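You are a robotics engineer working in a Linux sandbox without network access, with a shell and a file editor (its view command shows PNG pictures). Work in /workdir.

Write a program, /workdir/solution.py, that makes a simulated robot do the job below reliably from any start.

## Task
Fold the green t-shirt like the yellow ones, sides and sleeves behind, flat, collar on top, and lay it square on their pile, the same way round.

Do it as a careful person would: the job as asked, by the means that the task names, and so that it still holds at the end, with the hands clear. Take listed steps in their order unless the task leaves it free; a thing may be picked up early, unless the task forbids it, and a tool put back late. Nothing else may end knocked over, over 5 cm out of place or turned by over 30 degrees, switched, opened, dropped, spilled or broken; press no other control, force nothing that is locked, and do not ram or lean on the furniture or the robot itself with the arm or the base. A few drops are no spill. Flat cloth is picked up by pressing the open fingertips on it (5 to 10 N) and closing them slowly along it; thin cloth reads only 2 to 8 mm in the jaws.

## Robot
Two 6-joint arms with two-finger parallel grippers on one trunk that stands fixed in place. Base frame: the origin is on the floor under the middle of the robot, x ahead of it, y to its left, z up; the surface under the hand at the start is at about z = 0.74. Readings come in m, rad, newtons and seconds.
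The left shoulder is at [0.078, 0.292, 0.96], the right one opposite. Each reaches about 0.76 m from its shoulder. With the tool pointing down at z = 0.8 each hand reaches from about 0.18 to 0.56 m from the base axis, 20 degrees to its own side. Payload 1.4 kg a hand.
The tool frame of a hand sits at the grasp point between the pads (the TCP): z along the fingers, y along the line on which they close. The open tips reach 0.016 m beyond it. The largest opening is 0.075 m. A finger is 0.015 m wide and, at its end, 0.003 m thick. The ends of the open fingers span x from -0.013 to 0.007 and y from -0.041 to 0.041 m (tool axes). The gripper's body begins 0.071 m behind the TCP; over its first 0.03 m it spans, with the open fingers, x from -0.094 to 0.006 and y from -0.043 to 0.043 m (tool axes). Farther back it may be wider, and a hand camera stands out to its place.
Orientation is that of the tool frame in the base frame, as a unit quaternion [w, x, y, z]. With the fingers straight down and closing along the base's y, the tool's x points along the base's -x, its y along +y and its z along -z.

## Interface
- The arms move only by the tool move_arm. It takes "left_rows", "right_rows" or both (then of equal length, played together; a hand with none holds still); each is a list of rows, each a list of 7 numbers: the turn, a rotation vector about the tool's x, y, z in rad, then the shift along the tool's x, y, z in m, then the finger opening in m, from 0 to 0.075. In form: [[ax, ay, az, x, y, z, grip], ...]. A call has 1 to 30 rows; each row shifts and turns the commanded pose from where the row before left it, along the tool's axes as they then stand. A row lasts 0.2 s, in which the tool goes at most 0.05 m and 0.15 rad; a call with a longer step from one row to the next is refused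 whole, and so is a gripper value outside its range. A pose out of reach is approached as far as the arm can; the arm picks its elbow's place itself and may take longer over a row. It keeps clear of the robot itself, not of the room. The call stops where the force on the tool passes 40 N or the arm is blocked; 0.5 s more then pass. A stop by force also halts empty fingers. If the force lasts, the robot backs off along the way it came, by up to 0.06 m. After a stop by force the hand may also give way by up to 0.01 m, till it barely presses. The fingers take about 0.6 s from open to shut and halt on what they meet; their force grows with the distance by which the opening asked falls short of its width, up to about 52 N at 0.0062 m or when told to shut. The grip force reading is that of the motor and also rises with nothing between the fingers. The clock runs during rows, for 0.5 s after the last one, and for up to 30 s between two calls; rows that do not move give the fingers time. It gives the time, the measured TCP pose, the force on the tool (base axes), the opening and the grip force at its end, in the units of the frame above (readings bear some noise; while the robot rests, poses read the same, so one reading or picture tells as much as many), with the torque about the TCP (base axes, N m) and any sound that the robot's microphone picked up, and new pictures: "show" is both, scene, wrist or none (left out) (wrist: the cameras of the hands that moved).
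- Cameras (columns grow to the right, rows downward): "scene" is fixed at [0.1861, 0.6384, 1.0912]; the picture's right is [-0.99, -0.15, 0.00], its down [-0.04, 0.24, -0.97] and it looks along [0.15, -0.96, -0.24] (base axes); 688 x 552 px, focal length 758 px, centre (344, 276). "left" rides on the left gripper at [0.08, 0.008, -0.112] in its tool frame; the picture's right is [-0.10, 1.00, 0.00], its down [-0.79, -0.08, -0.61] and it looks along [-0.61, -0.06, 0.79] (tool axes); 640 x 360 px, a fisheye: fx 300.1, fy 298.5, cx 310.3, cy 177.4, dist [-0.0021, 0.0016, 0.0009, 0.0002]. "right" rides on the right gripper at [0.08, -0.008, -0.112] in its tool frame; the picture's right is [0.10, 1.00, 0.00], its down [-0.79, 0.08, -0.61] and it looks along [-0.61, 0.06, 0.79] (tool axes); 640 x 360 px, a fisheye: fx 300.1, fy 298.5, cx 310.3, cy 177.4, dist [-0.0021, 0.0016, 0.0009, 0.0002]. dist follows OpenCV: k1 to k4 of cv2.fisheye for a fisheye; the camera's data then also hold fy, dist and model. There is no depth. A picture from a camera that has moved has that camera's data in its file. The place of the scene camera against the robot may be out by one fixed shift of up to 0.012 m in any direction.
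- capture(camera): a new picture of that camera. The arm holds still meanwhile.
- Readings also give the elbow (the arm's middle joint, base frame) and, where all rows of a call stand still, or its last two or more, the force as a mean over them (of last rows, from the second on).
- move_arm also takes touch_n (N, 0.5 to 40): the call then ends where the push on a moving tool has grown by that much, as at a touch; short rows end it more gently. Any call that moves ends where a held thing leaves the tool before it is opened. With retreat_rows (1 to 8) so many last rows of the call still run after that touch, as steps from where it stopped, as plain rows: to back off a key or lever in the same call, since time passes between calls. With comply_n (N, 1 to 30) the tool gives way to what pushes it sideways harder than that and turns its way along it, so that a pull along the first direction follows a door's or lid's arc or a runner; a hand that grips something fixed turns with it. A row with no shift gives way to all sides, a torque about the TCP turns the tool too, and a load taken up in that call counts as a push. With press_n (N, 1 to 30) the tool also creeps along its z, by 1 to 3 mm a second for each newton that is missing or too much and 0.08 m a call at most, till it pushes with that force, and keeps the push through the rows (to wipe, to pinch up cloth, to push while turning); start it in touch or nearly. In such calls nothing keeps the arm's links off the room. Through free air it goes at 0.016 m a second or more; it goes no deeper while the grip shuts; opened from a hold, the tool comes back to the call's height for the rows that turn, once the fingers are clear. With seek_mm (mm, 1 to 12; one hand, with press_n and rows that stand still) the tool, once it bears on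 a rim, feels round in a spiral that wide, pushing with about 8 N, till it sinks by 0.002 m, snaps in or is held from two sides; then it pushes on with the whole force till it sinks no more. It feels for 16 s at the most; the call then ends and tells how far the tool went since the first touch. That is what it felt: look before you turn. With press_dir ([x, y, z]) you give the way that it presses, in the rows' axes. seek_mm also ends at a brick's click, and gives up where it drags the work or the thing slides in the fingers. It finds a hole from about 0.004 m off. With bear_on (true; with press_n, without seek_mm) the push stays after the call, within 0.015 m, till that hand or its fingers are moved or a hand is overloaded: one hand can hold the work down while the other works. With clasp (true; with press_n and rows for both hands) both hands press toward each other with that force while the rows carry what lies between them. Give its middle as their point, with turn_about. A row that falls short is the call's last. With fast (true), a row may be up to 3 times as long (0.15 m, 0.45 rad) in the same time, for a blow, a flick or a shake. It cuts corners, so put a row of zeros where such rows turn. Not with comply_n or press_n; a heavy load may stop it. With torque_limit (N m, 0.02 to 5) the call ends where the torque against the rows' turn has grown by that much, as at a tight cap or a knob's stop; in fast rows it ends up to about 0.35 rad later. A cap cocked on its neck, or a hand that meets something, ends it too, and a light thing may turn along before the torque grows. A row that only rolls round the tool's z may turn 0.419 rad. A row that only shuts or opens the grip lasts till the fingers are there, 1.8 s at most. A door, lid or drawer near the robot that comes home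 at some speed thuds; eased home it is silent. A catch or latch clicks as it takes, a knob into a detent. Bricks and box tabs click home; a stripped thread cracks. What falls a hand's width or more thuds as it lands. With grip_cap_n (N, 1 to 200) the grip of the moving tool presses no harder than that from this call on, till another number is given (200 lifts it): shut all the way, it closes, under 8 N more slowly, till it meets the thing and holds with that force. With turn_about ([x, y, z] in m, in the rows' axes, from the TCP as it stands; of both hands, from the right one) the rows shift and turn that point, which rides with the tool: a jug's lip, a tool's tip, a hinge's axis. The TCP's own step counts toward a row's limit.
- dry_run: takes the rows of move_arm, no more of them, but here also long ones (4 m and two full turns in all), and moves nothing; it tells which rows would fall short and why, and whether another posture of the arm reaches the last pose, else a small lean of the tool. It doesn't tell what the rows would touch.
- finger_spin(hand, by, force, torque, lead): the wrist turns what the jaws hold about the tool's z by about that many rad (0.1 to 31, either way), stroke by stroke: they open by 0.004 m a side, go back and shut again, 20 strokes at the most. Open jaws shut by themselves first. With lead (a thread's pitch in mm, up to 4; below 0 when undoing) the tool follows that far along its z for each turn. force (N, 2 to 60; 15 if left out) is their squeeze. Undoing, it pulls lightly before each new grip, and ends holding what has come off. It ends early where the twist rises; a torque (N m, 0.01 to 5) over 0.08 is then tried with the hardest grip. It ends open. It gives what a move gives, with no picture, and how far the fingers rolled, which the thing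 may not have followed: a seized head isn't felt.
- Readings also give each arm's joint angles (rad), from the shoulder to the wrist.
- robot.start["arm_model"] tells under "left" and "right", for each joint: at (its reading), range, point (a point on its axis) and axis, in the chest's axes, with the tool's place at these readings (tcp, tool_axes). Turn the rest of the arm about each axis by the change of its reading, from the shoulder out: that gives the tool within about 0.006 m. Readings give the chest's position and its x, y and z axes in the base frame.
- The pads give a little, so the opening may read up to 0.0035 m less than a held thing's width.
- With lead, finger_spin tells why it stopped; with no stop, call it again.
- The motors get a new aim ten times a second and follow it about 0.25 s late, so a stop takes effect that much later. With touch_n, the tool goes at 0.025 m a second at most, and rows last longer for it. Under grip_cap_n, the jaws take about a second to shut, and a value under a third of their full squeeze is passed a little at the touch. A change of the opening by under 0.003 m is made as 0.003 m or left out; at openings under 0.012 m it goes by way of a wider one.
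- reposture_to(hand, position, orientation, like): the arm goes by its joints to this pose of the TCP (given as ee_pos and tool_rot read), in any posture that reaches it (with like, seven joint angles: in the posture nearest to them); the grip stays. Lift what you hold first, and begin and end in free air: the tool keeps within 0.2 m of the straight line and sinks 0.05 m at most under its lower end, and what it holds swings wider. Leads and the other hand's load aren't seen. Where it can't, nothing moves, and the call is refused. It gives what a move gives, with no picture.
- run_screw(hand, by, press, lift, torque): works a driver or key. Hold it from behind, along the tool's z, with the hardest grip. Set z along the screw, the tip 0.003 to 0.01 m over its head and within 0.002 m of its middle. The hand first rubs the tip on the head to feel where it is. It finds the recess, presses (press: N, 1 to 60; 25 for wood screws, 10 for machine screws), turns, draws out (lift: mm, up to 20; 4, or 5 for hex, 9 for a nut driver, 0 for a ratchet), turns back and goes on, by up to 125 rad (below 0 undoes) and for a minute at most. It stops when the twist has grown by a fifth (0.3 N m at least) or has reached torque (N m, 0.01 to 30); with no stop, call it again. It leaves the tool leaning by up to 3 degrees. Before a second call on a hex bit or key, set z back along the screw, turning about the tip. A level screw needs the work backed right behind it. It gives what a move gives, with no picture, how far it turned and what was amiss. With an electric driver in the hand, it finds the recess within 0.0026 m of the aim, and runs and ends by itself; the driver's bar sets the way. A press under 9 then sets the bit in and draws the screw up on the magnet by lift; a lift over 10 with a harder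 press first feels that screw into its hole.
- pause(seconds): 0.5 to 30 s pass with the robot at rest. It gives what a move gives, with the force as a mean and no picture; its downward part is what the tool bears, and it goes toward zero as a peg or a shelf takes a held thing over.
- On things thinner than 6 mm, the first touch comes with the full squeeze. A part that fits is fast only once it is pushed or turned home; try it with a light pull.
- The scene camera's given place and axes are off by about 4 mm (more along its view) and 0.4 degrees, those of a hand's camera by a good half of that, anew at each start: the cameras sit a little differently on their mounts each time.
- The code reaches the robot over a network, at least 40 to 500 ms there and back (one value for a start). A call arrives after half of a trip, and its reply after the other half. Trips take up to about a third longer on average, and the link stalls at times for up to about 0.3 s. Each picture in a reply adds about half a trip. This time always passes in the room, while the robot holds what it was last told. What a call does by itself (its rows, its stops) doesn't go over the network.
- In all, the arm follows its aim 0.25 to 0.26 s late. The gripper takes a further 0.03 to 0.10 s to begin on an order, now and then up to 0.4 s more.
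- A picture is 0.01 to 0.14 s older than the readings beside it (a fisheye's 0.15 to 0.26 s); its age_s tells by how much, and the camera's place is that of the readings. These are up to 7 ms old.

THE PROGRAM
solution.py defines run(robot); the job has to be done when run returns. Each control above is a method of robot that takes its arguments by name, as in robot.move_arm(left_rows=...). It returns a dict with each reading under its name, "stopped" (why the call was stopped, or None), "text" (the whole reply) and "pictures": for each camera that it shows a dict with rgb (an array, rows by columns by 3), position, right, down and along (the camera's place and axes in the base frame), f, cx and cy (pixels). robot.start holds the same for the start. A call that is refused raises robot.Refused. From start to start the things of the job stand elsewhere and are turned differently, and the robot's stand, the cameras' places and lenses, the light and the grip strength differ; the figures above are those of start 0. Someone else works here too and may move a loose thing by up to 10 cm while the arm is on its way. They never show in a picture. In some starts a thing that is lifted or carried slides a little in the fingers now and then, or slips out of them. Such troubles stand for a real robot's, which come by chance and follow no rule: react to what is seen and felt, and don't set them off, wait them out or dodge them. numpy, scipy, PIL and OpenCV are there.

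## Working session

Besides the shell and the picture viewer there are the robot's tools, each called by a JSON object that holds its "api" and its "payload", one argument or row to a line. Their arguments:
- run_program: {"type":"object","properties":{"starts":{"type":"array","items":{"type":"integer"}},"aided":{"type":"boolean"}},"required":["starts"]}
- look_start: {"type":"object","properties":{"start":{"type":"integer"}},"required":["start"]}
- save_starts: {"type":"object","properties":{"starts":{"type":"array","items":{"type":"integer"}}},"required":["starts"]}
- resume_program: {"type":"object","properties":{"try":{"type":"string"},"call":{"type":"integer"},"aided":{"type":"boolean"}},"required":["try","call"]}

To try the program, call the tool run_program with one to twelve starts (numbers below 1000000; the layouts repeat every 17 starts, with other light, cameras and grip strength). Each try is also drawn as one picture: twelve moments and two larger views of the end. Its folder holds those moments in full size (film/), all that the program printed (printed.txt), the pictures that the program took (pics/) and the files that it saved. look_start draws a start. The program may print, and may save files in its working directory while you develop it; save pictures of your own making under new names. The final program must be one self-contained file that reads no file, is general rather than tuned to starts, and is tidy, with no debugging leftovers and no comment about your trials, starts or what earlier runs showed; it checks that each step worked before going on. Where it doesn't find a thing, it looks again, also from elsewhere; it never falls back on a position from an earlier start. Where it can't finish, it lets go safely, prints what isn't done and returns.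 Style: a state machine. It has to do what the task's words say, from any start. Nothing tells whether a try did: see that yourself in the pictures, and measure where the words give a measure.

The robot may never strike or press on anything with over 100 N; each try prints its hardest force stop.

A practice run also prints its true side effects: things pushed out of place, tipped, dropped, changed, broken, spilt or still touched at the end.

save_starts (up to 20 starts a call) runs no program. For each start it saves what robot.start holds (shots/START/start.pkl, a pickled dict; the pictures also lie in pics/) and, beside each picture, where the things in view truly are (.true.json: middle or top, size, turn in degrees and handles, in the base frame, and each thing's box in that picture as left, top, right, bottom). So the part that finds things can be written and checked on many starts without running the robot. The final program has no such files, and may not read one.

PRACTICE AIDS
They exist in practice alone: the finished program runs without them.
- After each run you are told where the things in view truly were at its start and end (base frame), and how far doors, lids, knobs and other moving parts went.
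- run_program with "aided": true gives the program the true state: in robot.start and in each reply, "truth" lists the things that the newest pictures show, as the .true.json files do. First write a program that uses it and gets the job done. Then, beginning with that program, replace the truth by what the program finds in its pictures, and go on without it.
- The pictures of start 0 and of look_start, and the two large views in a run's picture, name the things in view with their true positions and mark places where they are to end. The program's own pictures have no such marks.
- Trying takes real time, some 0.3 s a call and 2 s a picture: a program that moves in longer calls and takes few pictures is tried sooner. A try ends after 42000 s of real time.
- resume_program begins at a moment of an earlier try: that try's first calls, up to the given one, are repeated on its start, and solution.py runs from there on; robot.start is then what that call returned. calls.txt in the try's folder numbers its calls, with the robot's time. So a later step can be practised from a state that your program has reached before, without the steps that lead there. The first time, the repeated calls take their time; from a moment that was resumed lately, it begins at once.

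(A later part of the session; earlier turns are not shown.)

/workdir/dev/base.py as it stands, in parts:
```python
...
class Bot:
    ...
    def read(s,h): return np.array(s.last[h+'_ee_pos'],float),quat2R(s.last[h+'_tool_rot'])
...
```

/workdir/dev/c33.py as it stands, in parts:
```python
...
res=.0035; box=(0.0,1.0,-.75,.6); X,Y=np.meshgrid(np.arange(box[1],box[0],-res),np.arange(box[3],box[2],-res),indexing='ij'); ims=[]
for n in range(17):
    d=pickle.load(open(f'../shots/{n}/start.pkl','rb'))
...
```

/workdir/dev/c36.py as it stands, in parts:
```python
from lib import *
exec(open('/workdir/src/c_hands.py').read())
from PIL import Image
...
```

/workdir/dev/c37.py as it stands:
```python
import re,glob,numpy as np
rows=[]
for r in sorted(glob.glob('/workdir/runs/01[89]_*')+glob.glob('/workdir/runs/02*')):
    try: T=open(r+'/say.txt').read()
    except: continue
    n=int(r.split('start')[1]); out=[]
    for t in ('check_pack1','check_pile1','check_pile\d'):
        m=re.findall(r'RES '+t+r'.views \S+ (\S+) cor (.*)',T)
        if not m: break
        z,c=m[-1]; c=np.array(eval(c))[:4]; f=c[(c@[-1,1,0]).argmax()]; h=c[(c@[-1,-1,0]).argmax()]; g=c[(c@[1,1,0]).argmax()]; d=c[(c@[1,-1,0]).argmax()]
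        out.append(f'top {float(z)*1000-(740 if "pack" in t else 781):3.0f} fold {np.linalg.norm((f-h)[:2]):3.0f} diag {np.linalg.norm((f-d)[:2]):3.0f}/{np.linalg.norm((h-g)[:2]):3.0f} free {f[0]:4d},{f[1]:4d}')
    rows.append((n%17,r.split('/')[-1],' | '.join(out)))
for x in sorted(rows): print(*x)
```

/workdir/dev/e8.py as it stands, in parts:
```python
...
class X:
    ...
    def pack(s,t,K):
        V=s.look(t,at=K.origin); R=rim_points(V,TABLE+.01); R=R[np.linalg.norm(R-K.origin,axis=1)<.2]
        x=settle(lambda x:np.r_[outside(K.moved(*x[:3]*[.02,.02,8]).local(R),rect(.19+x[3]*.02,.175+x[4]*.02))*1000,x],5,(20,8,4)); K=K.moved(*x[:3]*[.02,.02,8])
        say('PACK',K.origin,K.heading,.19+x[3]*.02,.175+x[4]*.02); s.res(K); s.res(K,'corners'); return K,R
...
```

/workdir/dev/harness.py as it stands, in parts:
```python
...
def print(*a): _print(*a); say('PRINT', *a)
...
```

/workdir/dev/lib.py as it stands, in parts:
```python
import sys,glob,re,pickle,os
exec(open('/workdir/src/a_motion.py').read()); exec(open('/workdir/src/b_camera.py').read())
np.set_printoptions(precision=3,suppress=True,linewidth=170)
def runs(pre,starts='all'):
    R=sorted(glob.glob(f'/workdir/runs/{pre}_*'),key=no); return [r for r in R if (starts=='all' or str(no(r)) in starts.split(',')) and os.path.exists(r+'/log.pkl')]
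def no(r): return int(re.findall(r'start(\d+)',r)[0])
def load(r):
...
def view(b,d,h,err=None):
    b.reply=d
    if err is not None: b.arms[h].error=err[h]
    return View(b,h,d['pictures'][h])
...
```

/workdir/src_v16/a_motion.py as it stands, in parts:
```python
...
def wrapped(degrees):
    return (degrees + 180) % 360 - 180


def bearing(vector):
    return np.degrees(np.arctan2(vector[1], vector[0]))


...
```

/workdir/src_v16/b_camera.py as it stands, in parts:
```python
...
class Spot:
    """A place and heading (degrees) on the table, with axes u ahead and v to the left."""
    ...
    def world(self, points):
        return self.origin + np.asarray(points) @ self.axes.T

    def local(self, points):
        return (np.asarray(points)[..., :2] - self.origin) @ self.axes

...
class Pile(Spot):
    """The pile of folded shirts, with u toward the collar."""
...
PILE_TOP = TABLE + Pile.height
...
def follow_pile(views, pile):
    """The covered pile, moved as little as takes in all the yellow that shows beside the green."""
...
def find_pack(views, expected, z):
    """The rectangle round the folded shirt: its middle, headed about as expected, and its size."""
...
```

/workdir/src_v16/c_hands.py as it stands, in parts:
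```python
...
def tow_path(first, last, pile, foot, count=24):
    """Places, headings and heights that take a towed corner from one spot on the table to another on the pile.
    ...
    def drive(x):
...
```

{"api": "run_program", "payload": {
  "starts": [10210,10227,10244,10261,10278,10296,10313,10333,10350,10369,10373,10395],
  "aided": true
}}

```text
start 10210: the program ran to its end; ended at 192 s after 83 calls; force stops 0; side effects: none; picture: runs/022_start10210/film.png
truly, at the start (base frame, m): green t-shirt middle [0.559, 0.112, 0.742], its own corners (two of the hem, then the upper outer ends) [[0.447, -0.116, 0.742], [0.308, 0.152, 0.743], [0.543, 0.363, 0.743], [0.755, -0.046, 0.743]], the middle of its top edge [0.719, 0.195, 0.742], 100% lying open; folded yellow t-shirt middle [0.418, -0.289, 0.77], turned -110.0 degrees; folded yellow t-shirt middle [0.421, -0.287, 0.75], turned -113.0 degrees
truly, at the end (base frame, m): green t-shirt middle [0.404, -0.289, 0.793], its own corners (two of the hem, then the upper outer ends) [[0.499, -0.298, 0.79], [0.47, -0.353, 0.79], [0.417, -0.256, 0.789], [0.406, -0.321, 0.793]], the middle of its top edge [0.488, -0.34, 0.788], 28% lying open; folded yellow t-shirt middle [0.418, -0.289, 0.77], turned -110.0 degrees; folded yellow t-shirt middle [0.421, -0.287, 0.75], turned -113.0 degrees
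Done: the folded shirt lies square on the pile. It measures 18.0 by 19.3 cm; its edges are up to 1.1 cm off the pile's.

start 10227: the program ran to its end; ended at 182 s after 102 calls; force stops 0; side effects: none; picture: runs/022_start10227/film.png
truly, at the start (base frame, m): green t-shirt middle [0.559, 0.112, 0.742], its own corners (two of the hem, then the upper outer ends) [[0.447, -0.116, 0.742], [0.308, 0.152, 0.743], [0.543, 0.363, 0.743], [0.755, -0.045, 0.743]], the middle of its top edge [0.719, 0.195, 0.742], 100% lying open; folded yellow t-shirt middle [0.418, -0.289, 0.77], turned -110.0 degrees; folded yellow t-shirt middle [0.421, -0.287, 0.75], turned -113.0 degrees
truly, at the end (base frame, m): green t-shirt middle [0.4, -0.279, 0.792], its own corners (two of the hem, then the upper outer ends) [[0.477, -0.283, 0.79], [0.456, -0.333, 0.79], [0.444, -0.287, 0.787], [0.393, -0.279, 0.793]], the middle of its top edge [0.493, -0.318, 0.782], 30% lying open; folded yellow t-shirt middle [0.418, -0.289, 0.77], turned -110.0 degrees; folded yellow t-shirt middle [0.421, -0.287, 0.75], turned -113.0 degrees
Done: the folded shirt lies square on the pile. It measures 19.9 by 19.5 cm; its edges are up to 1.9 cm off the pile's.

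start 10244: the program ran to its end; ended at 194 s after 105 calls; force stops 0; side effects: none; picture: runs/022_start10244/film.png
truly, at the start (base frame, m): green t-shirt middle [0.559, 0.112, 0.742], its own corners (two of the hem, then the upper outer ends) [[0.447, -0.116, 0.742], [0.308, 0.152, 0.743], [0.543, 0.363, 0.743], [0.755, -0.045, 0.743]], the middle of its top edge [0.719, 0.195, 0.742], 100% lying open; folded yellow t-shirt middle [0.418, -0.289, 0.77], turned -110.0 degrees; folded yellow t-shirt middle [0.421, -0.287, 0.75], turned -113.0 degrees
truly, at the end (base frame, m): green t-shirt middle [0.41, -0.29, 0.793], its own corners (two of the hem, then the upper outer ends) [[0.484, -0.285, 0.789], [0.464, -0.328, 0.79], [0.455, -0.277, 0.792], [0.434, -0.341, 0.796]], the middle of its top edge [0.503, -0.327, 0.782], 28% lying open; folded yellow t-shirt middle [0.418, -0.289, 0.77], turned -110.0 degrees; folded yellow t-shirt middle [0.421, -0.287, 0.75], turned -113.0 degrees
fold_half: the fingers got no hold of the cloth
Done: the folded shirt lies square on the pile. It measures 17.5 by 19.5 cm; its edges are up to 1.0 cm off the pile's.

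start 10261: the program ran to its end; ended at 157 s after 83 calls; force stops 0; side effects: none; picture: runs/022_start10261/film.png
truly, at the start (base frame, m): green t-shirt middle [0.559, 0.112, 0.742], its own corners (two of the hem, then the upper outer ends) [[0.447, -0.116, 0.742], [0.308, 0.152, 0.743], [0.543, 0.363, 0.743], [0.755, -0.046, 0.743]], the middle of its top edge [0.719, 0.195, 0.742], 100% lying open; folded yellow t-shirt middle [0.418, -0.289, 0.77], turned -110.0 degrees; folded yellow t-shirt middle [0.421, -0.287, 0.75], turned -113.0 degrees
truly, at the end (base frame, m): green t-shirt middle [0.407, -0.285, 0.794], its own corners (two of the hem, then the upper outer ends) [[0.481, -0.301, 0.79], [0.47, -0.337, 0.791], [0.421, -0.304, 0.791], [0.416, -0.295, 0.8]], the middle of its top edge [0.496, -0.332, 0.782], 29% lying open; folded yellow t-shirt middle [0.418, -0.289, 0.77], turned -110.0 degrees; folded yellow t-shirt middle [0.421, -0.287, 0.75], turned -113.0 degrees
Done: the folded shirt lies square on the pile. It measures 19.3 by 19.2 cm; its edges are up to 0.7 cm off the pile's.

start 10278: the program ran to its end; ended at 150 s after 83 calls; force stops 0; side effects: none; picture: runs/022_start10278/film.png
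truly, at the start (base frame, m): green t-shirt middle [0.559, 0.112, 0.742], its own corners (two of the hem, then the upper outer ends) [[0.447, -0.116, 0.742], [0.308, 0.152, 0.743], [0.543, 0.363, 0.743], [0.755, -0.046, 0.743]], the middle of its top edge [0.719, 0.195, 0.742], 100% lying open; folded yellow t-shirt middle [0.418, -0.289, 0.77], turned -110.0 degrees; folded yellow t-shirt middle [0.421, -0.287, 0.75], turned -113.0 degrees
truly, at the end (base frame, m): green t-shirt middle [0.411, -0.285, 0.794], its own corners (two of the hem, then the upper outer ends) [[0.491, -0.28, 0.791], [0.462, -0.309, 0.789], [0.4, -0.295, 0.791], [0.453, -0.249, 0.792]], the middle of its top edge [0.509, -0.315, 0.782], 31% lying open; folded yellow t-shirt middle [0.418, -0.289, 0.77], turned -110.0 degrees; folded yellow t-shirt middle [0.421, -0.287, 0.75], turned -113.0 degrees
Done: the folded shirt lies square on the pile. It measures 19.8 by 19.5 cm; its edges are up to 1.8 cm off the pile's.

start 10296: the program ran to its end; ended at 190 s after 83 calls; force stops 0; side effects: none; picture: runs/022_start10296/film.png
truly, at the start (base frame, m): green t-shirt middle [0.474, -0.097, 0.742], its own corners (two of the hem, then the upper outer ends) [[0.296, -0.279, 0.742], [0.247, 0.018, 0.742], [0.536, 0.146, 0.743], [0.611, -0.308, 0.743]], the middle of its top edge [0.651, -0.068, 0.742], 100% lying open; folded yellow t-shirt middle [0.362, -0.458, 0.77], turned -125.0 degrees; folded yellow t-shirt middle [0.363, -0.454, 0.75], turned -128.0 degrees
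truly, at the end (base frame, m): green t-shirt middle [0.355, -0.454, 0.794], its own corners (two of the hem, then the upper outer ends) [[0.438, -0.482, 0.79], [0.409, -0.513, 0.79], [0.312, -0.512, 0.795], [0.388, -0.441, 0.789]], the middle of its top edge [0.433, -0.514, 0.782], 27% lying open; folded yellow t-shirt middle [0.362, -0.458, 0.77], turned -125.0 degrees; folded yellow t-shirt middle [0.363, -0.454, 0.75], turned -128.0 degrees
Done: the folded shirt lies square on the pile. It measures 17.9 by 19.2 cm; its edges are up to 0.9 cm off the pile's.

start 10313: the program ran to its end; ended at 175 s after 89 calls; force stops 0; side effects: none; picture: runs/022_start10313/film.png
truly, at the start (base frame, m): green t-shirt middle [0.474, -0.097, 0.742], its own corners (two of the hem, then the upper outer ends) [[0.296, -0.279, 0.742], [0.247, 0.018, 0.742], [0.536, 0.146, 0.743], [0.611, -0.308, 0.743]], the middle of its top edge [0.651, -0.068, 0.742], 100% lying open; folded yellow t-shirt middle [0.362, -0.458, 0.77], turned -125.0 degrees; folded yellow t-shirt middle [0.363, -0.454, 0.75], turned -128.0 degrees
truly, at the end (base frame, m): green t-shirt middle [0.356, -0.448, 0.793], its own corners (two of the hem, then the upper outer ends) [[0.435, -0.478, 0.792], [0.397, -0.522, 0.79], [0.377, -0.455, 0.785], [0.345, -0.441, 0.792]], the middle of its top edge [0.431, -0.508, 0.783], 30% lying open; folded yellow t-shirt middle [0.362, -0.458, 0.77], turned -125.0 degrees; folded yellow t-shirt middle [0.363, -0.454, 0.75], turned -128.0 degrees
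Done: the folded shirt lies square on the pile. It measures 18.8 by 19.3 cm; its edges are up to 1.3 cm off the pile's.

start 10333: the program ran to its end; ended at 174 s after 83 calls; force stops 0; side effects: none; picture: runs/022_start10333/film.png
truly, at the start (base frame, m): green t-shirt middle [0.423, 0.011, 0.742], its own corners (two of the hem, then the upper outer ends) [[0.19, -0.091, 0.742], [0.256, 0.203, 0.742], [0.572, 0.214, 0.743], [0.471, -0.236, 0.743]], the middle of its top edge [0.598, -0.028, 0.742], 100% lying open; folded yellow t-shirt middle [0.488, -0.454, 0.77], turned -114.0 degrees; folded yellow t-shirt middle [0.49, -0.452, 0.75], turned -116.0 degrees
truly, at the end (base frame, m): green t-shirt middle [0.485, -0.457, 0.793], its own corners (two of the hem, then the upper outer ends) [[0.556, -0.48, 0.79], [0.539, -0.507, 0.79], [0.519, -0.45, 0.79], [0.522, -0.494, 0.793]], the middle of its top edge [0.566, -0.511, 0.782], 28% lying open; folded yellow t-shirt middle [0.488, -0.454, 0.77], turned -114.0 degrees; folded yellow t-shirt middle [0.49, -0.452, 0.75], turned -116.0 degrees
Done: the folded shirt lies square on the pile. It measures 18.5 by 19.7 cm; its edges are up to 1.0 cm off the pile's.

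start 10350: the program ran to its end; ended at 158 s after 89 calls; force stops 0; side effects: none; picture: runs/022_start10350/film.png
truly, at the start (base frame, m): green t-shirt middle [0.423, 0.011, 0.742], its own corners (two of the hem, then the upper outer ends) [[0.19, -0.091, 0.742], [0.256, 0.203, 0.742], [0.572, 0.214, 0.743], [0.471, -0.236, 0.743]], the middle of its top edge [0.598, -0.028, 0.742], 100% lying open; folded yellow t-shirt middle [0.488, -0.454, 0.77], turned -114.0 degrees; folded yellow t-shirt middle [0.49, -0.452, 0.75], turned -116.0 degrees
truly, at the end (base frame, m): green t-shirt middle [0.471, -0.443, 0.793], its own corners (two of the hem, then the upper outer ends) [[0.548, -0.455, 0.79], [0.529, -0.491, 0.79], [0.49, -0.431, 0.788], [0.464, -0.475, 0.794]], the middle of its top edge [0.563, -0.476, 0.782], 27% lying open; folded yellow t-shirt middle [0.488, -0.454, 0.77], turned -114.0 degrees; folded yellow t-shirt middle [0.49, -0.452, 0.75], turned -116.0 degrees
Done: the folded shirt lies square on the pile. It measures 18.2 by 19.6 cm; its edges are up to 1.9 cm off the pile's.

start 10369: the program ran to its end; ended at 164 s after 83 calls; force stops 0; side effects: none; picture: runs/022_start10369/film.png
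truly, at the start (base frame, m): green t-shirt middle [0.512, -0.011, 0.742], its own corners (two of the hem, then the upper outer ends) [[0.324, -0.182, 0.742], [0.292, 0.118, 0.742], [0.588, 0.229, 0.743], [0.636, -0.229, 0.743]], the middle of its top edge [0.691, 0.008, 0.742], 100% lying open; folded yellow t-shirt middle [0.476, -0.484, 0.77], turned -94.0 degrees; folded yellow t-shirt middle [0.481, -0.48, 0.75], turned -97.0 degrees
truly, at the end (base frame, m): green t-shirt middle [0.473, -0.481, 0.793], its own corners (two of the hem, then the upper outer ends) [[0.547, -0.467, 0.791], [0.539, -0.51, 0.791], [0.518, -0.493, 0.791], [0.47, -0.482, 0.785]], the middle of its top edge [0.575, -0.485, 0.781], 30% lying open; folded yellow t-shirt middle [0.476, -0.484, 0.77], turned -94.0 degrees; folded yellow t-shirt middle [0.481, -0.48, 0.75], turned -97.0 degrees
Done: the folded shirt lies square on the pile. It measures 19.3 by 19.2 cm; its edges are up to 1.0 cm off the pile's.

start 10373: the program ran to its end; ended at 164 s after 83 calls; force stops 0; side effects: none; picture: runs/022_start10373/film.png
truly, at the start (base frame, m): green t-shirt middle [0.45, 0.024, 0.742], its own corners (two of the hem, then the upper outer ends) [[0.278, -0.163, 0.742], [0.22, 0.132, 0.742], [0.505, 0.269, 0.743], [0.593, -0.183, 0.743]], the middle of its top edge [0.626, 0.059, 0.742], 100% lying open; folded yellow t-shirt middle [0.494, -0.439, 0.77], turned -79.0 degrees; folded yellow t-shirt middle [0.498, -0.43, 0.75], turned -82.0 degrees
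truly, at the end (base frame, m): green t-shirt middle [0.491, -0.44, 0.794], its own corners (two of the hem, then the upper outer ends) [[0.558, -0.394, 0.789], [0.574, -0.441, 0.797], [0.514, -0.492, 0.789], [0.509, -0.432, 0.785]], the middle of its top edge [0.588, -0.432, 0.792], 29% lying open; folded yellow t-shirt middle [0.494, -0.439, 0.77], turned -79.0 degrees; folded yellow t-shirt middle [0.498, -0.43, 0.75], turned -82.0 degrees
Done: the folded shirt lies square on the pile. It measures 18.5 by 19.2 cm; its edges are up to 0.8 cm off the pile's.

start 10395: the program ran to its end; ended at 175 s after 96 calls; force stops 0; side effects: none; picture: runs/022_start10395/film.png
truly, at the start (base frame, m): green t-shirt middle [0.491, -0.088, 0.742], its own corners (two of the hem, then the upper outer ends) [[0.313, -0.271, 0.742], [0.264, 0.026, 0.743], [0.552, 0.156, 0.743], [0.628, -0.299, 0.743]], the middle of its top edge [0.668, -0.058, 0.742], 100% lying open; folded yellow t-shirt middle [0.373, -0.429, 0.77], turned -98.0 degrees; folded yellow t-shirt middle [0.377, -0.425, 0.75], turned -101.0 degrees
truly, at the end (base frame, m): green t-shirt middle [0.361, -0.425, 0.794], its own corners (two of the hem, then the upper outer ends) [[0.427, -0.442, 0.79], [0.422, -0.458, 0.793], [0.374, -0.444, 0.789], [0.373, -0.401, 0.793]], the middle of its top edge [0.465, -0.446, 0.782], 30% lying open; folded yellow t-shirt middle [0.373, -0.429, 0.77], turned -98.0 degrees; folded yellow t-shirt middle [0.377, -0.425, 0.75], turned -101.0 degrees
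Done: the folded shirt lies square on the pile. It measures 20.3 by 20.0 cm; its edges are up to 1.6 cm off the pile's.
```

```bash
cd /workdir/dev; python c37.py 2>/dev/null | grep 022_; grep -H "STOP" ../runs/022_*/say.txt; for r in ../runs/022_*; do echo $r $(grep -oE "^[0-9]+ (centre|tuck|square|fold_half|fold_side|tow)[0-9]" $r/say.txt | cut -d' ' -f2 | uniq | tr '\n' ' '); done; OMP_NUM_THREADS=1 python c14.py 022 all 6 check_pack1 check_pile1 'check_pile.'
```

```text
3 022_start10373 top  37 fold 169 diag 249/234 free  -97,  63 | top  34 fold 162 diag 249/233 free  -72,  86 | top  33 fold 161 diag 245/236 free  -93,  78
8 022_start10395 top  39 fold 175 diag 243/241 free  -56, 100 | top  36 fold 168 diag 239/246 free  -55,  89 | top  34 fold 165 diag 240/250 free  -85,  87
10 022_start10210 top  35 fold 181 diag 241/247 free  -88,  80 | top  31 fold 169 diag 239/232 free  -61,  91 | top  34 fold 169 diag 237/242 free  -88,  86
10 022_start10227 top  34 fold 181 diag 250/245 free  -80,  80 | top  37 fold 173 diag 260/233 free  -52,  92 | top  32 fold 171 diag 257/237 free -105,  93
10 022_start10244 top  36 fold 175 diag 233/246 free  -89,  73 | top  31 fold 160 diag 240/235 free  -52,  92 | top  35 fold 152 diag 241/240 free  -89,  80
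10 022_start10261 top  44 fold 168 diag 235/237 free  -77,  80 | top  36 fold 162 diag 231/235 free  -62,  76 | top  37 fold 157 diag 238/236 free  -92,  84
10 022_start10278 top  37 fold 181 diag 253/258 free  -77,  80 | top  35 fold 167 diag 240/253 free  -49,  95 | top  36 fold 160 diag 244/252 free  -92,  80
11 022_start10296 top  38 fold 168 diag 241/230 free  -63, 100 | top  40 fold 162 diag 242/234 free  -51,  88 | top  36 fold 158 diag 238/234 free  -89,  80
11 022_start10313 top  45 fold 181 diag 242/248 free  -86,  70 | top  41 fold 175 diag 243/239 free  -52,  94 | top  43 fold 172 diag 241/246 free  -88,  92
14 022_start10333 top  34 fold 180 diag 243/258 free  -73,  80 | top  48 fold 165 diag 223/244 free  -32,  89 | top  45 fold 173 diag 231/247 free  -76,  88
14 022_start10350 top  39 fold 178 diag 238/245 free  -84,  80 | top  35 fold 165 diag 238/234 free  -42,  93 | top  36 fold 162 diag 233/231 free -104,  84
16 022_start10369 top  35 fold 182 diag 247/256 free  -75,  90 | top  32 fold 173 diag 251/242 free  -62,  91 | top  33 fold 164 diag 250/243 free  -91,  86
../runs/022_start10244/say.txt:  STOP fold_half1.pinch.rise stopped in row 2 (right hand): the held thing left the tool; the commanded pose is now the measured one []
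../runs/022_start10210 centre1 fold_side1 fold_side2 fold_half1 tow1 square1
../runs/022_start10227 centre1 fold_side1 fold_side2 fold_half1 tow1 square1 square2
../runs/022_start10244 centre1 fold_side1 fold_side2 fold_half1 fold_half2 tow1 square1
../runs/022_start10261 centre1 fold_side1 fold_side2 fold_half1 tow1 square1
../runs/022_start10278 centre1 fold_side1 fold_side2 fold_half1 tow1 square1
../runs/022_start10296 centre1 fold_side1 fold_side2 fold_half1 tow1 square1
../runs/022_start10313 centre1 fold_side1 fold_side2 fold_half1 tow1 square1
../runs/022_start10333 centre1 fold_side1 fold_side2 fold_half1 tow1 square1
../runs/022_start10350 centre1 fold_side1 fold_side2 fold_half1 tow1 square1
../runs/022_start10369 centre1 fold_side1 fold_side2 fold_half1 tow1 square1
../runs/022_start10373 centre1 fold_side1 fold_side2 fold_half1 tow1 square1
../runs/022_start10395 centre1 fold_side1 fold_side2 fold_half1 tow1 square1 square2
```

View /workdir/dev/v.png

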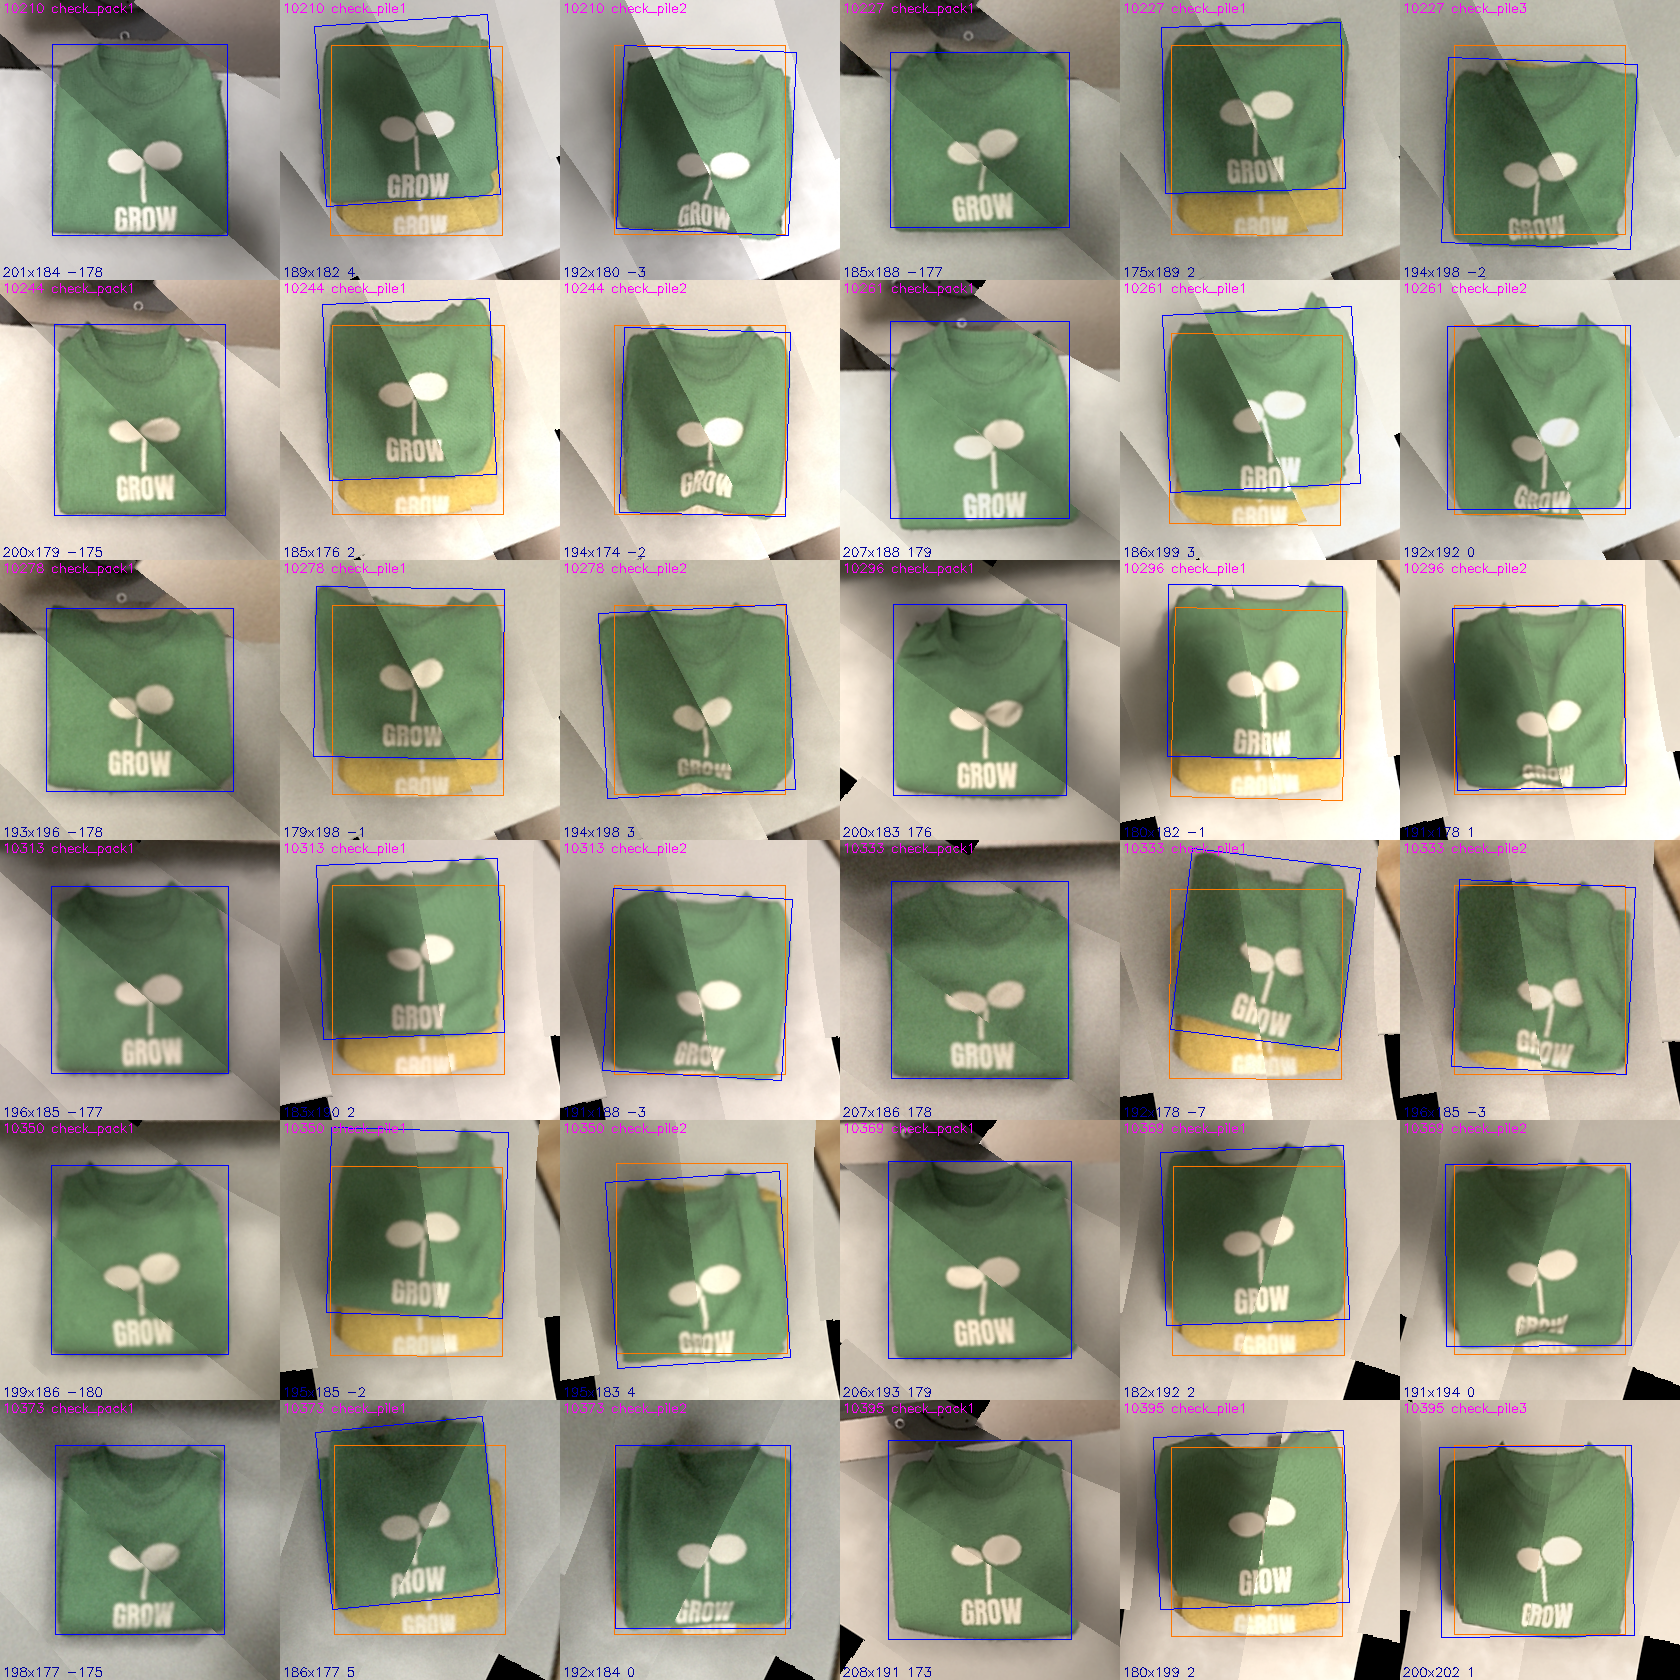

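```bash
cd /workdir/dev; grep -H "tow1" ../runs/022_start{10333,10350}/say.txt ../runs/021_start9330/say.txt | cut -d/ -f3- ; python tags.py 4 270 '0[12][1298]' 10333,10350,9330,7273,10296 'tow1.pinch.still/right' 'tow1.carry#0/right' 'tow1.carry#-1/right' 'check_pile1.views#0/right/100,0,540,248'
```

```text
022_start10333/say.txt:56 tow1.pinch.hover.go n=5 t=121.0 rt=1925 | r [400,96,794,119,-1,7] d[5,2,6] F[-3,-2,0] w=67.5/0
022_start10333/say.txt:57 tow1.pinch.views n=1 t=122.1 rt=1928 | r [400,97,794,119,-1,7] d[2,2,4] F[-3,-3,0] w=67.5/0
022_start10333/say.txt:58 tow1.pinch.press n=4 t=123.8 rt=1950 | r [387,92,758,118,0,8] d[1,0,5] F[0,0,2] w=51.5/0
022_start10333/say.txt:59 tow1.pinch.press.still n=5 t=125.8 rt=2003 | r [387,93,746,118,0,8] d[1,0,-7] F[0,-1,9] w=51.5/0
022_start10333/say.txt:60 tow1.pinch.still n=1 t=127.1 rt=2053 | r [383,88,745,118,1,7] d[-3,-4,3] F[-1,0,9] w=4.9/60
022_start10333/say.txt:61 tow1.carry n=23 t=133.2 rt=2273 | r [671,-253,757,36,6,35] d[0,6,-7] F[4,0,0] w=4.4/59
022_start10333/say.txt:62 tow1.carry n=23 t=138.9 rt=2519 | r [426,-490,801,-70,14,16] d[3,6,-7] F[2,-1,0] w=4.1/59
022_start10333/say.txt:63 tow1.catch_up n=1 t=140.1 rt=2568 | r [427,-501,810,-71,15,17] d[8,2,-5] F[1,0,-1] w=4.1/59
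022_start10333/say.txt:64 tow1.release.still n=1 t=141.3 rt=2607 | r [426,-501,811,-71,15,17] d[7,2,-4] F[3,-2,-1] w=35.0/0
022_start10333/say.txt:65 tow1.release n=3 t=142.8 rt=2658 | r [395,-509,847,-72,16,18] d[8,0,-4] F[0,0,0] w=35.0/0
022_start10350/say.txt:56 tow1.pinch.hover.go n=5 t=105.9 rt=1779 | r [390,75,793,122,0,6] d[3,-12,4] F[-2,-3,0] w=67.7/0
022_start10350/say.txt:57 tow1.pinch.views n=1 t=106.7 rt=1782 | r [391,80,793,122,0,7] d[2,-2,3] F[-3,-3,0] w=67.7/0
022_start10350/say.txt:58 tow1.pinch.press n=3 t=107.9 rt=1798 | r [387,87,757,121,0,8] d[2,1,5] F[0,0,0] w=51.7/0
022_start10350/say.txt:59 tow1.pinch.press.still n=5 t=109.5 rt=1854 | r [387,87,746,120,0,7] d[1,1,-7] F[0,-2,8] w=51.7/0
022_start10350/say.txt:60 tow1.pinch.still n=1 t=110.9 rt=1911 | r [386,85,745,120,0,7] d[0,-1,3] F[-4,-4,8] w=5.4/59
022_start10350/say.txt:61 tow1.carry n=23 t=116.8 rt=2124 | r [671,-246,757,35,8,37] d[0,8,-7] F[4,1,1] w=5.1/58
022_start10350/say.txt:62 tow1.carry n=23 t=122.1 rt=2365 | r [432,-489,798,-70,15,15] d[1,7,-10] F[2,-1,0] w=4.8/59
022_start10350/say.txt:63 tow1.catch_up n=1 t=123.0 rt=2410 | r [434,-501,809,-71,16,16] d[5,3,-9] F[0,0,-1] w=4.8/59
022_start10350/say.txt:64 tow1.release.still n=1 t=124.0 rt=2450 | r [432,-500,809,-71,15,16] d[4,4,-9] F[0,0,-1] w=34.7/0
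022_start10350/say.txt:65 tow1.release n=3 t=125.2 rt=2492 | r [401,-510,839,-72,16,17] d[6,1,-10] F[2,0,-2] w=34.7/0
021_start9330/say.txt:72 tow1.pinch.hover.go n=5 t=128.8 rt=1961 | r [410,69,794,120,0,6] d[4,-5,6] F[-2,-3,1] w=67.7/0
021_start9330/say.txt:73 tow1.pinch.views n=1 t=129.7 rt=1964 | r [411,73,795,120,-1,7] d[3,1,4] F[-3,-3,0] w=67.7/0
021_start9330/say.txt:74 tow1.pinch.press n=3 t=130.9 rt=1984 | r [411,79,756,119,0,8] d[1,3,4] F[0,0,1] w=51.8/0
021_start9330/say.txt:75 tow1.pinch.press.still n=5 t=132.6 rt=2066 | r [411,79,745,119,0,8] d[1,3,-7] F[2,1,10] w=51.8/0
021_start9330/say.txt:76 tow1.pinch.still n=1 t=134.1 rt=2157 | r [409,76,744,118,0,7] d[0,1,3] F[-4,-3,9] w=4.4/59
021_start9330/say.txt:77 tow1.carry n=22 t=139.7 rt=2436 | r [670,-259,757,30,12,33] d[2,5,-8] F[5,1,1] w=3.7/59
021_start9330/say.txt:78 tow1.carry n=22 t=144.9 rt=2649 | r [432,-494,798,-70,18,12] d[1,9,-10] F[2,-2,1] w=3.7/59
021_start9330/say.txt:79 tow1.catch_up n=1 t=145.8 rt=2684 | r [436,-510,809,-71,19,14] d[7,4,-9] F[0,0,-1] w=3.7/59
021_start9330/say.txt:80 tow1.release.still n=1 t=146.8 rt=2723 | r [435,-510,809,-72,18,13] d[6,4,-9] F[-1,1,0] w=34.8/0
021_start9330/say.txt:81 tow1.release n=3 t=148.1 rt=2754 | r [405,-521,839,-72,18,14] d[7,1,-10] F[0,0,-2] w=34.8/0
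(1919, 1350)
```

View /workdir/dev/v.png

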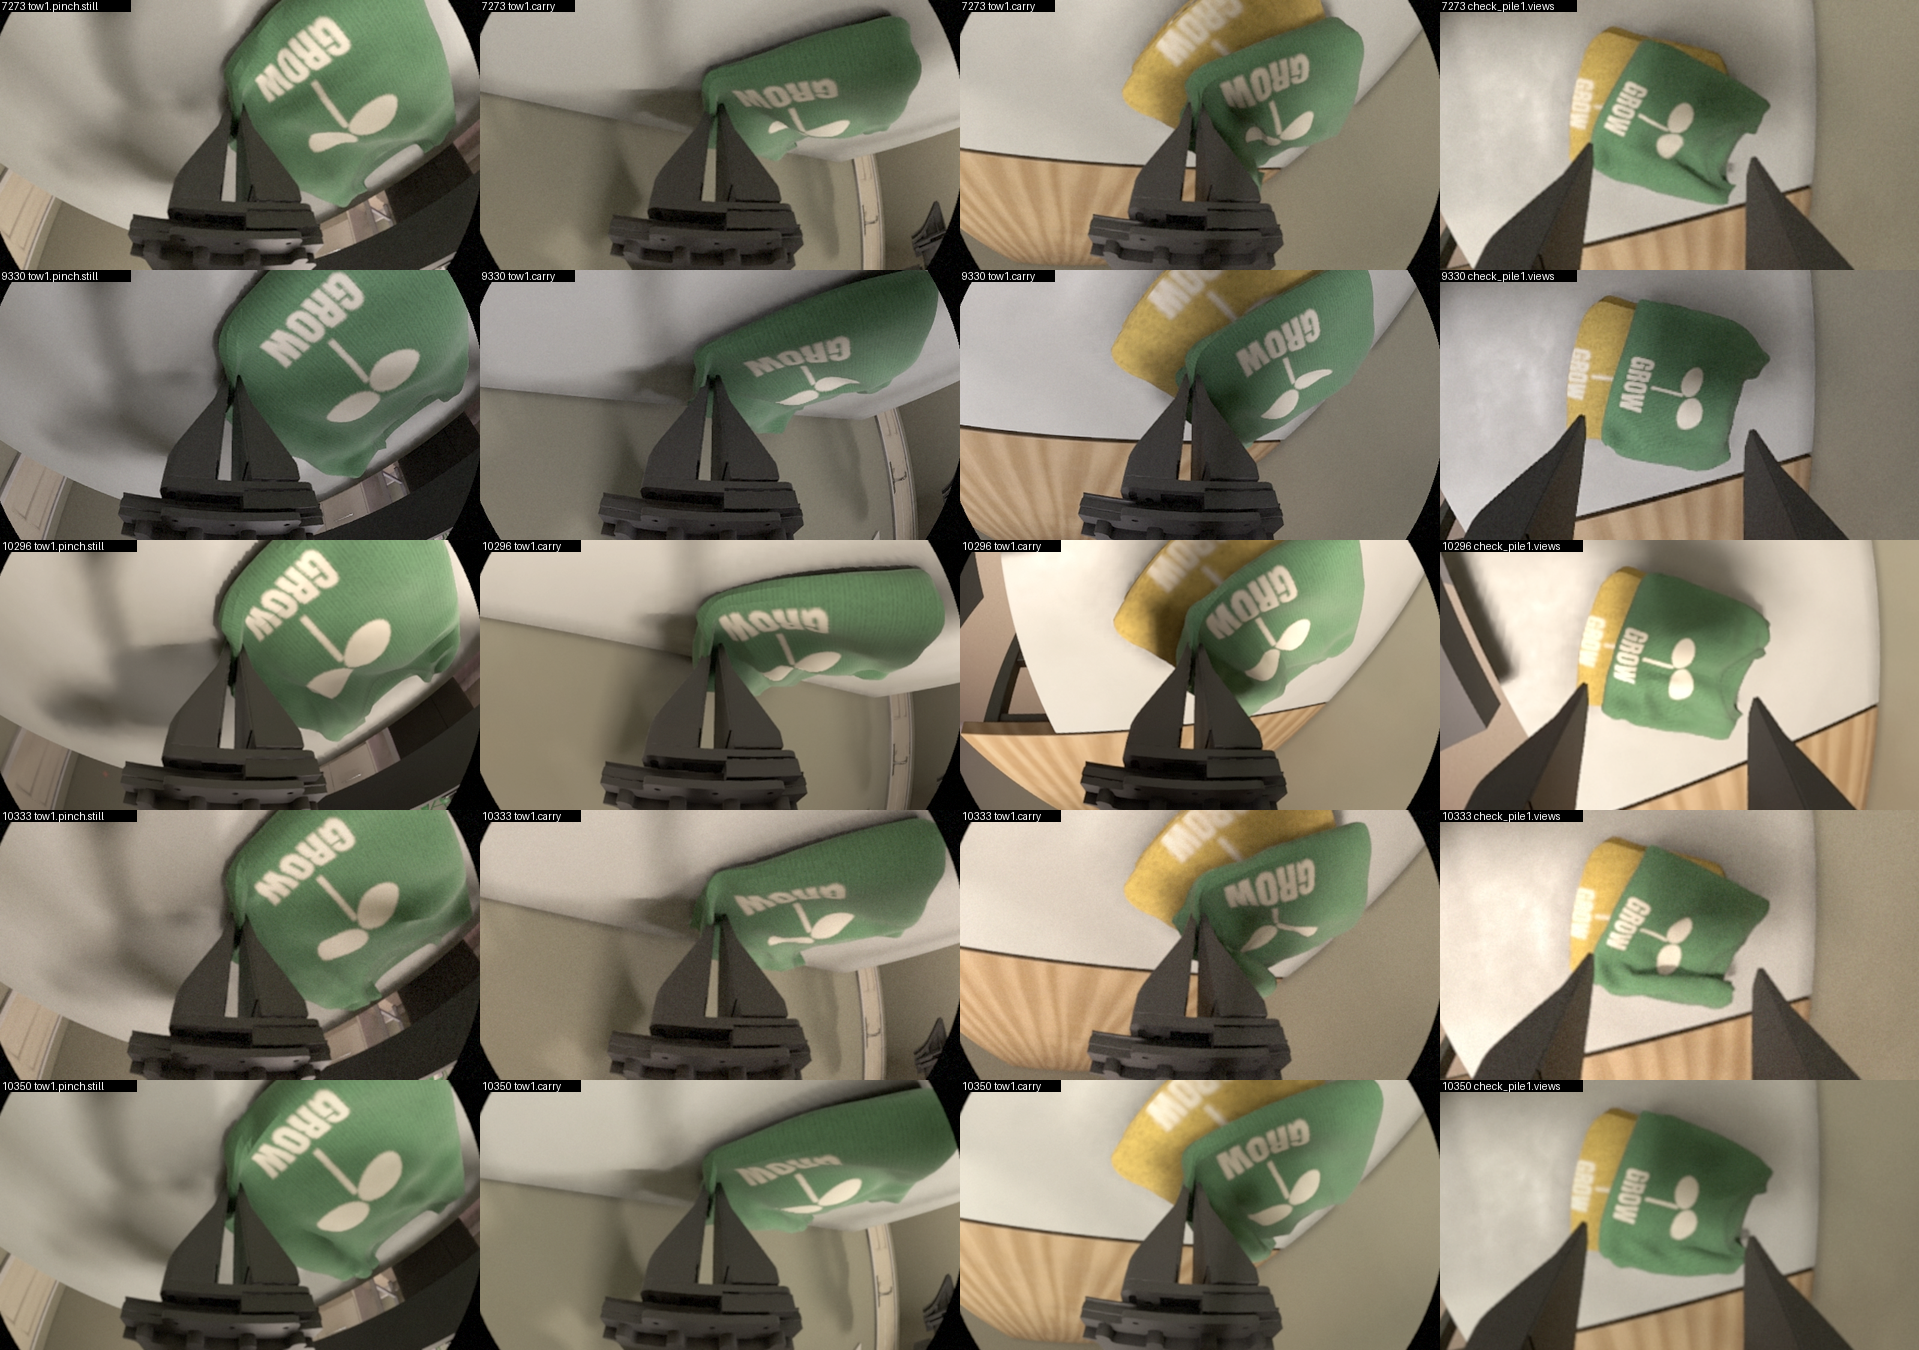

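```bash
cd /workdir; cat > dev/c38.py <<'EOF'
from lib import *
src=open(os.environ.get('SRC','/workdir/src')+'/c_hands.py').read()
src=re.sub(r"    return drive\((least_squares.*)\)\n",r"    x=\1; print(np.r_[100*x[0],x[1:]].round().astype(int),end=' '); return drive(x)\n",src)
for a in sys.argv[1:]:
    o,n=a.split('=>'); assert o in src; src=src.replace(o,n)
exec(src)
P=[(.371,-.377,6),(.322,-.475,7),(.356,-.458,8),(.494,-.439,11),(.327,-.398,14),(.414,-.454,27),(.31,-.442,-9),(.379,-.352,27),(.373,-.429,-8),(.39,-.284,20),(.418,-.289,-20),(.362,-.458,-35),(.306,-.401,12),(.437,-.449,13),(.488,-.454,-24),(.39,-.432,37),(.476,-.484,-4)]
foot=np.array([.06,-.3])
for i in eval(os.environ.get('I','range(17)')):
    pile=Pile(*P[i]); pack=Spot(.338 if i==10 else .33,(.024 if i==10 else 0),178)
    held=np.array([-.08,-.072]); turning=wrapped(pile.heading-pack.heading+90)-90
    first=Spot(*pack.world(held),pack.heading+bearing(held)); last=Spot(*pile.world(held+[.042,0]),first.heading+turning)
    print(i,end=' '); pl,hd,hi=tow_path(first,last,pile,foot)
    cx=pl[:,0]-np.sqrt(.18**2-(hi-.02)**2)*np.cos(np.radians(hd-48)); tx=pl[:,0]-(.24-.5*(hi-.02))*np.cos(np.radians(hd))
    print('reach',np.linalg.norm(pl-foot,axis=1).max().round(3),'x',pl[:,0].max().round(3),'corner',cx.max().round(3),hi[cx.argmax()].round(2),'tail',tx.max().round(3),'end',(pile.local(pl[-1])-pile.local(last.origin)).round(3),round(hd[-1]-last.heading,1))
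EOF
cd dev; python c38.py; grep -H "KNOW" ../runs/022_*/say.txt | tail -0; cat > c39.py <<'EOF'
from lib import *
# landing after the tow and at the end, by own measure
rows=[]
for r in sum([runs(p) for p in sys.argv[1:]],[]):
    if not os.path.exists(r+'/land.pkl'):
        L,b=load(r); out=[]
        for k in (1,2,3,4):
            C=[d for d in L if d['tag']==f'check_pile{k}.views'][-2:]
            if len(C)<2: break
            V=[view(b,d,'right',L[-1]['error']) for d in C]; Q=Pile(*C[-1]['job']['pile']); S,size=find_pack(V,Q,PILE_TOP+.01); Q=follow_pile(V,Q)
            out.append([*Q.local(S.origin)*1000,wrapped(S.heading-Q.heading),*size*1000])
        pickle.dump(out,open(r+'/land.pkl','wb'))
    rows.append((no(r)%17,no(r),' > '.join('%3.0f %3.0f %3.0f (%3.0fx%3.0f)'%tuple(o) for o in pickle.load(open(r+'/land.pkl','rb')))))
for x in sorted(rows): print('%2d %5d %s'%x)
EOF
OMP_NUM_THREADS=1 python c39.py 021 022
```

```text
0 [ 69 -46 -53 -54 -52 -34 -16 -13] reach 0.563 x 0.571 corner 0.625 0.09 tail 0.518 end [-0.  0.] 0.3
1 [ 78 -53 -55 -53 -44 -23  -9 -12] reach 0.549 x 0.558 corner 0.624 0.03 tail 0.496 end [-0.  0.] 0.2
2 [ 75 -52 -54 -53 -43 -24 -12 -13] reach 0.552 x 0.562 corner 0.629 0.05 tail 0.508 end [-0.  0.] 0.2
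3 [ 74 -48 -46 -40 -34 -26 -24 -15] reach 0.581 x 0.627 corner 0.699 0.13 tail 0.608 end [-0.  0.] 0.4
4 [ 70 -51 -56 -58 -56 -36  -5  -5] reach 0.55 x 0.552 corner 0.602 0.06 tail 0.484 end [0. 0.] 0.2
5 [ 71 -52 -53 -53 -48 -22  -5  -8] reach 0.553 x 0.563 corner 0.623 0.08 tail 0.509 end [-0.  0.] 0.2
6 [ 81 -48 -51 -50 -43 -29 -17 -13] reach 0.564 x 0.581 corner 0.652 0.02 tail 0.525 end [-0.  0.] 0.3
7 [ 59 -56 -61 -63 -58 -35  -9  -4] reach 0.537 x 0.529 corner 0.568 0.11 tail 0.471 end [-0. -0.] 0.1
8 [ 81 -42 -45 -46 -42 -31 -20 -14] reach 0.59 x 0.615 corner 0.689 0.06 tail 0.566 end [-0.  0.] 0.3
9 [ 53 -56 -62 -63 -57 -41 -23 -13] reach 0.535 x 0.527 corner 0.567 0.14 tail 0.481 end [-0. -0.] 0.0
10 [ 73 -42 -44 -43 -45 -43 -35 -19] reach 0.612 x 0.633 corner 0.692 0.12 tail 0.597 end [-0.  0.] 0.7
11 [ 96 -44 -41 -34 -31 -33 -30 -16] reach 0.611 x 0.661 corner 0.753 0.02 tail 0.625 end [-0.  0.] 0.5
12 [ 71 -52 -56 -58 -56 -37  -4  -3] reach 0.549 x 0.552 corner 0.602 0.05 tail 0.48 end [-0.  0.] 0.2
13 [ 73 -51 -52 -47 -38 -24 -18 -14] reach 0.557 x 0.582 corner 0.654 0.11 tail 0.553 end [-0.  0.] 0.3
14 [ 87 -46 -42 -34 -23 -25 -39 -25] reach 0.614 x 0.674 corner 0.758 0.09 tail 0.662 end [-0. -0.] 0.9
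15 [ 67 -54 -59 -60 -55 -24   2   2] reach 0.541 x 0.54 corner 0.588 0.09 tail 0.472 end [-0.  0.] 0.2
16 [ 85 -46 -42 -35 -30 -28 -26 -16] reach 0.608 x 0.661 corner 0.747 0.08 tail 0.638 end [-0.  0.] 0.4
 1  9215  41   5   2 (189x184) >  12   2   1 (197x182)
 3 10373  28  13   5 (186x177) >   3  -3   0 (192x184)
 4  9303  35  -5  -4 (176x192) >  13  -1   1 (188x188)
 6  9237  35   1   3 (181x176) >   9   2   0 (188x170)
 7  9255  27  -5  -4 (185x193) >   5   1   1 (196x192)
 8  9290  34  -2   3 (187x186) >   5   6   2 (192x184)
 8 10395  23   6   2 (180x199) >   5   6   3 (197x199) >  -2   4   1 (200x202)
 9  9206  29  17   1 (172x176) >  -5  -9  -5 (183x179)
10  9190  31  -5   2 (169x188) >   7   0   4 (188x196) >  -8   2   1 (192x196)
10  9343  23  14   7 (173x175) >  -7   1  -6 (187x180)
10 10210  31  10   4 (189x182) >  -0  -7  -3 (192x180)
10 10227  33   5   2 (175x189) >  -0   5   5 (196x196) > -14   0  -2 (194x198)
10 10244  32   9   2 (185x176) >  -2  -5  -2 (194x174)
10 10261  32  -5   4 (186x199) >   3   1   0 (192x192)
10 10278  29   9  -1 (179x198) >  -2   3   3 (194x198)
11 10296  34   5   1 (180x182) >   3   0   1 (191x178)
11 10313  33   8   2 (183x190) >  -5   2  -3 (191x188)
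12  9277  38   2  -2 (174x178) >  13  -4   1 (189x181) >   9  -2  -2 (188x179)
13  9380  39   4  -0 (182x170) >  12   8  -0 (190x162) >  -2  -7   0 (194x166)
14  9330  39  -4  -4 (173x197) >   6  -0   2 (201x199)
14 10333  37 -10  -7 (192x178) >   3  -3  -3 (196x185)
14 10350  41  -0  -2 (195x185) > -12   3   4 (195x183)
15  9365  35  -4   1 (184x187) >   2  -1   0 (190x184)
16 10369  26   4   2 (182x192) >   5   2   0 (191x194)
```

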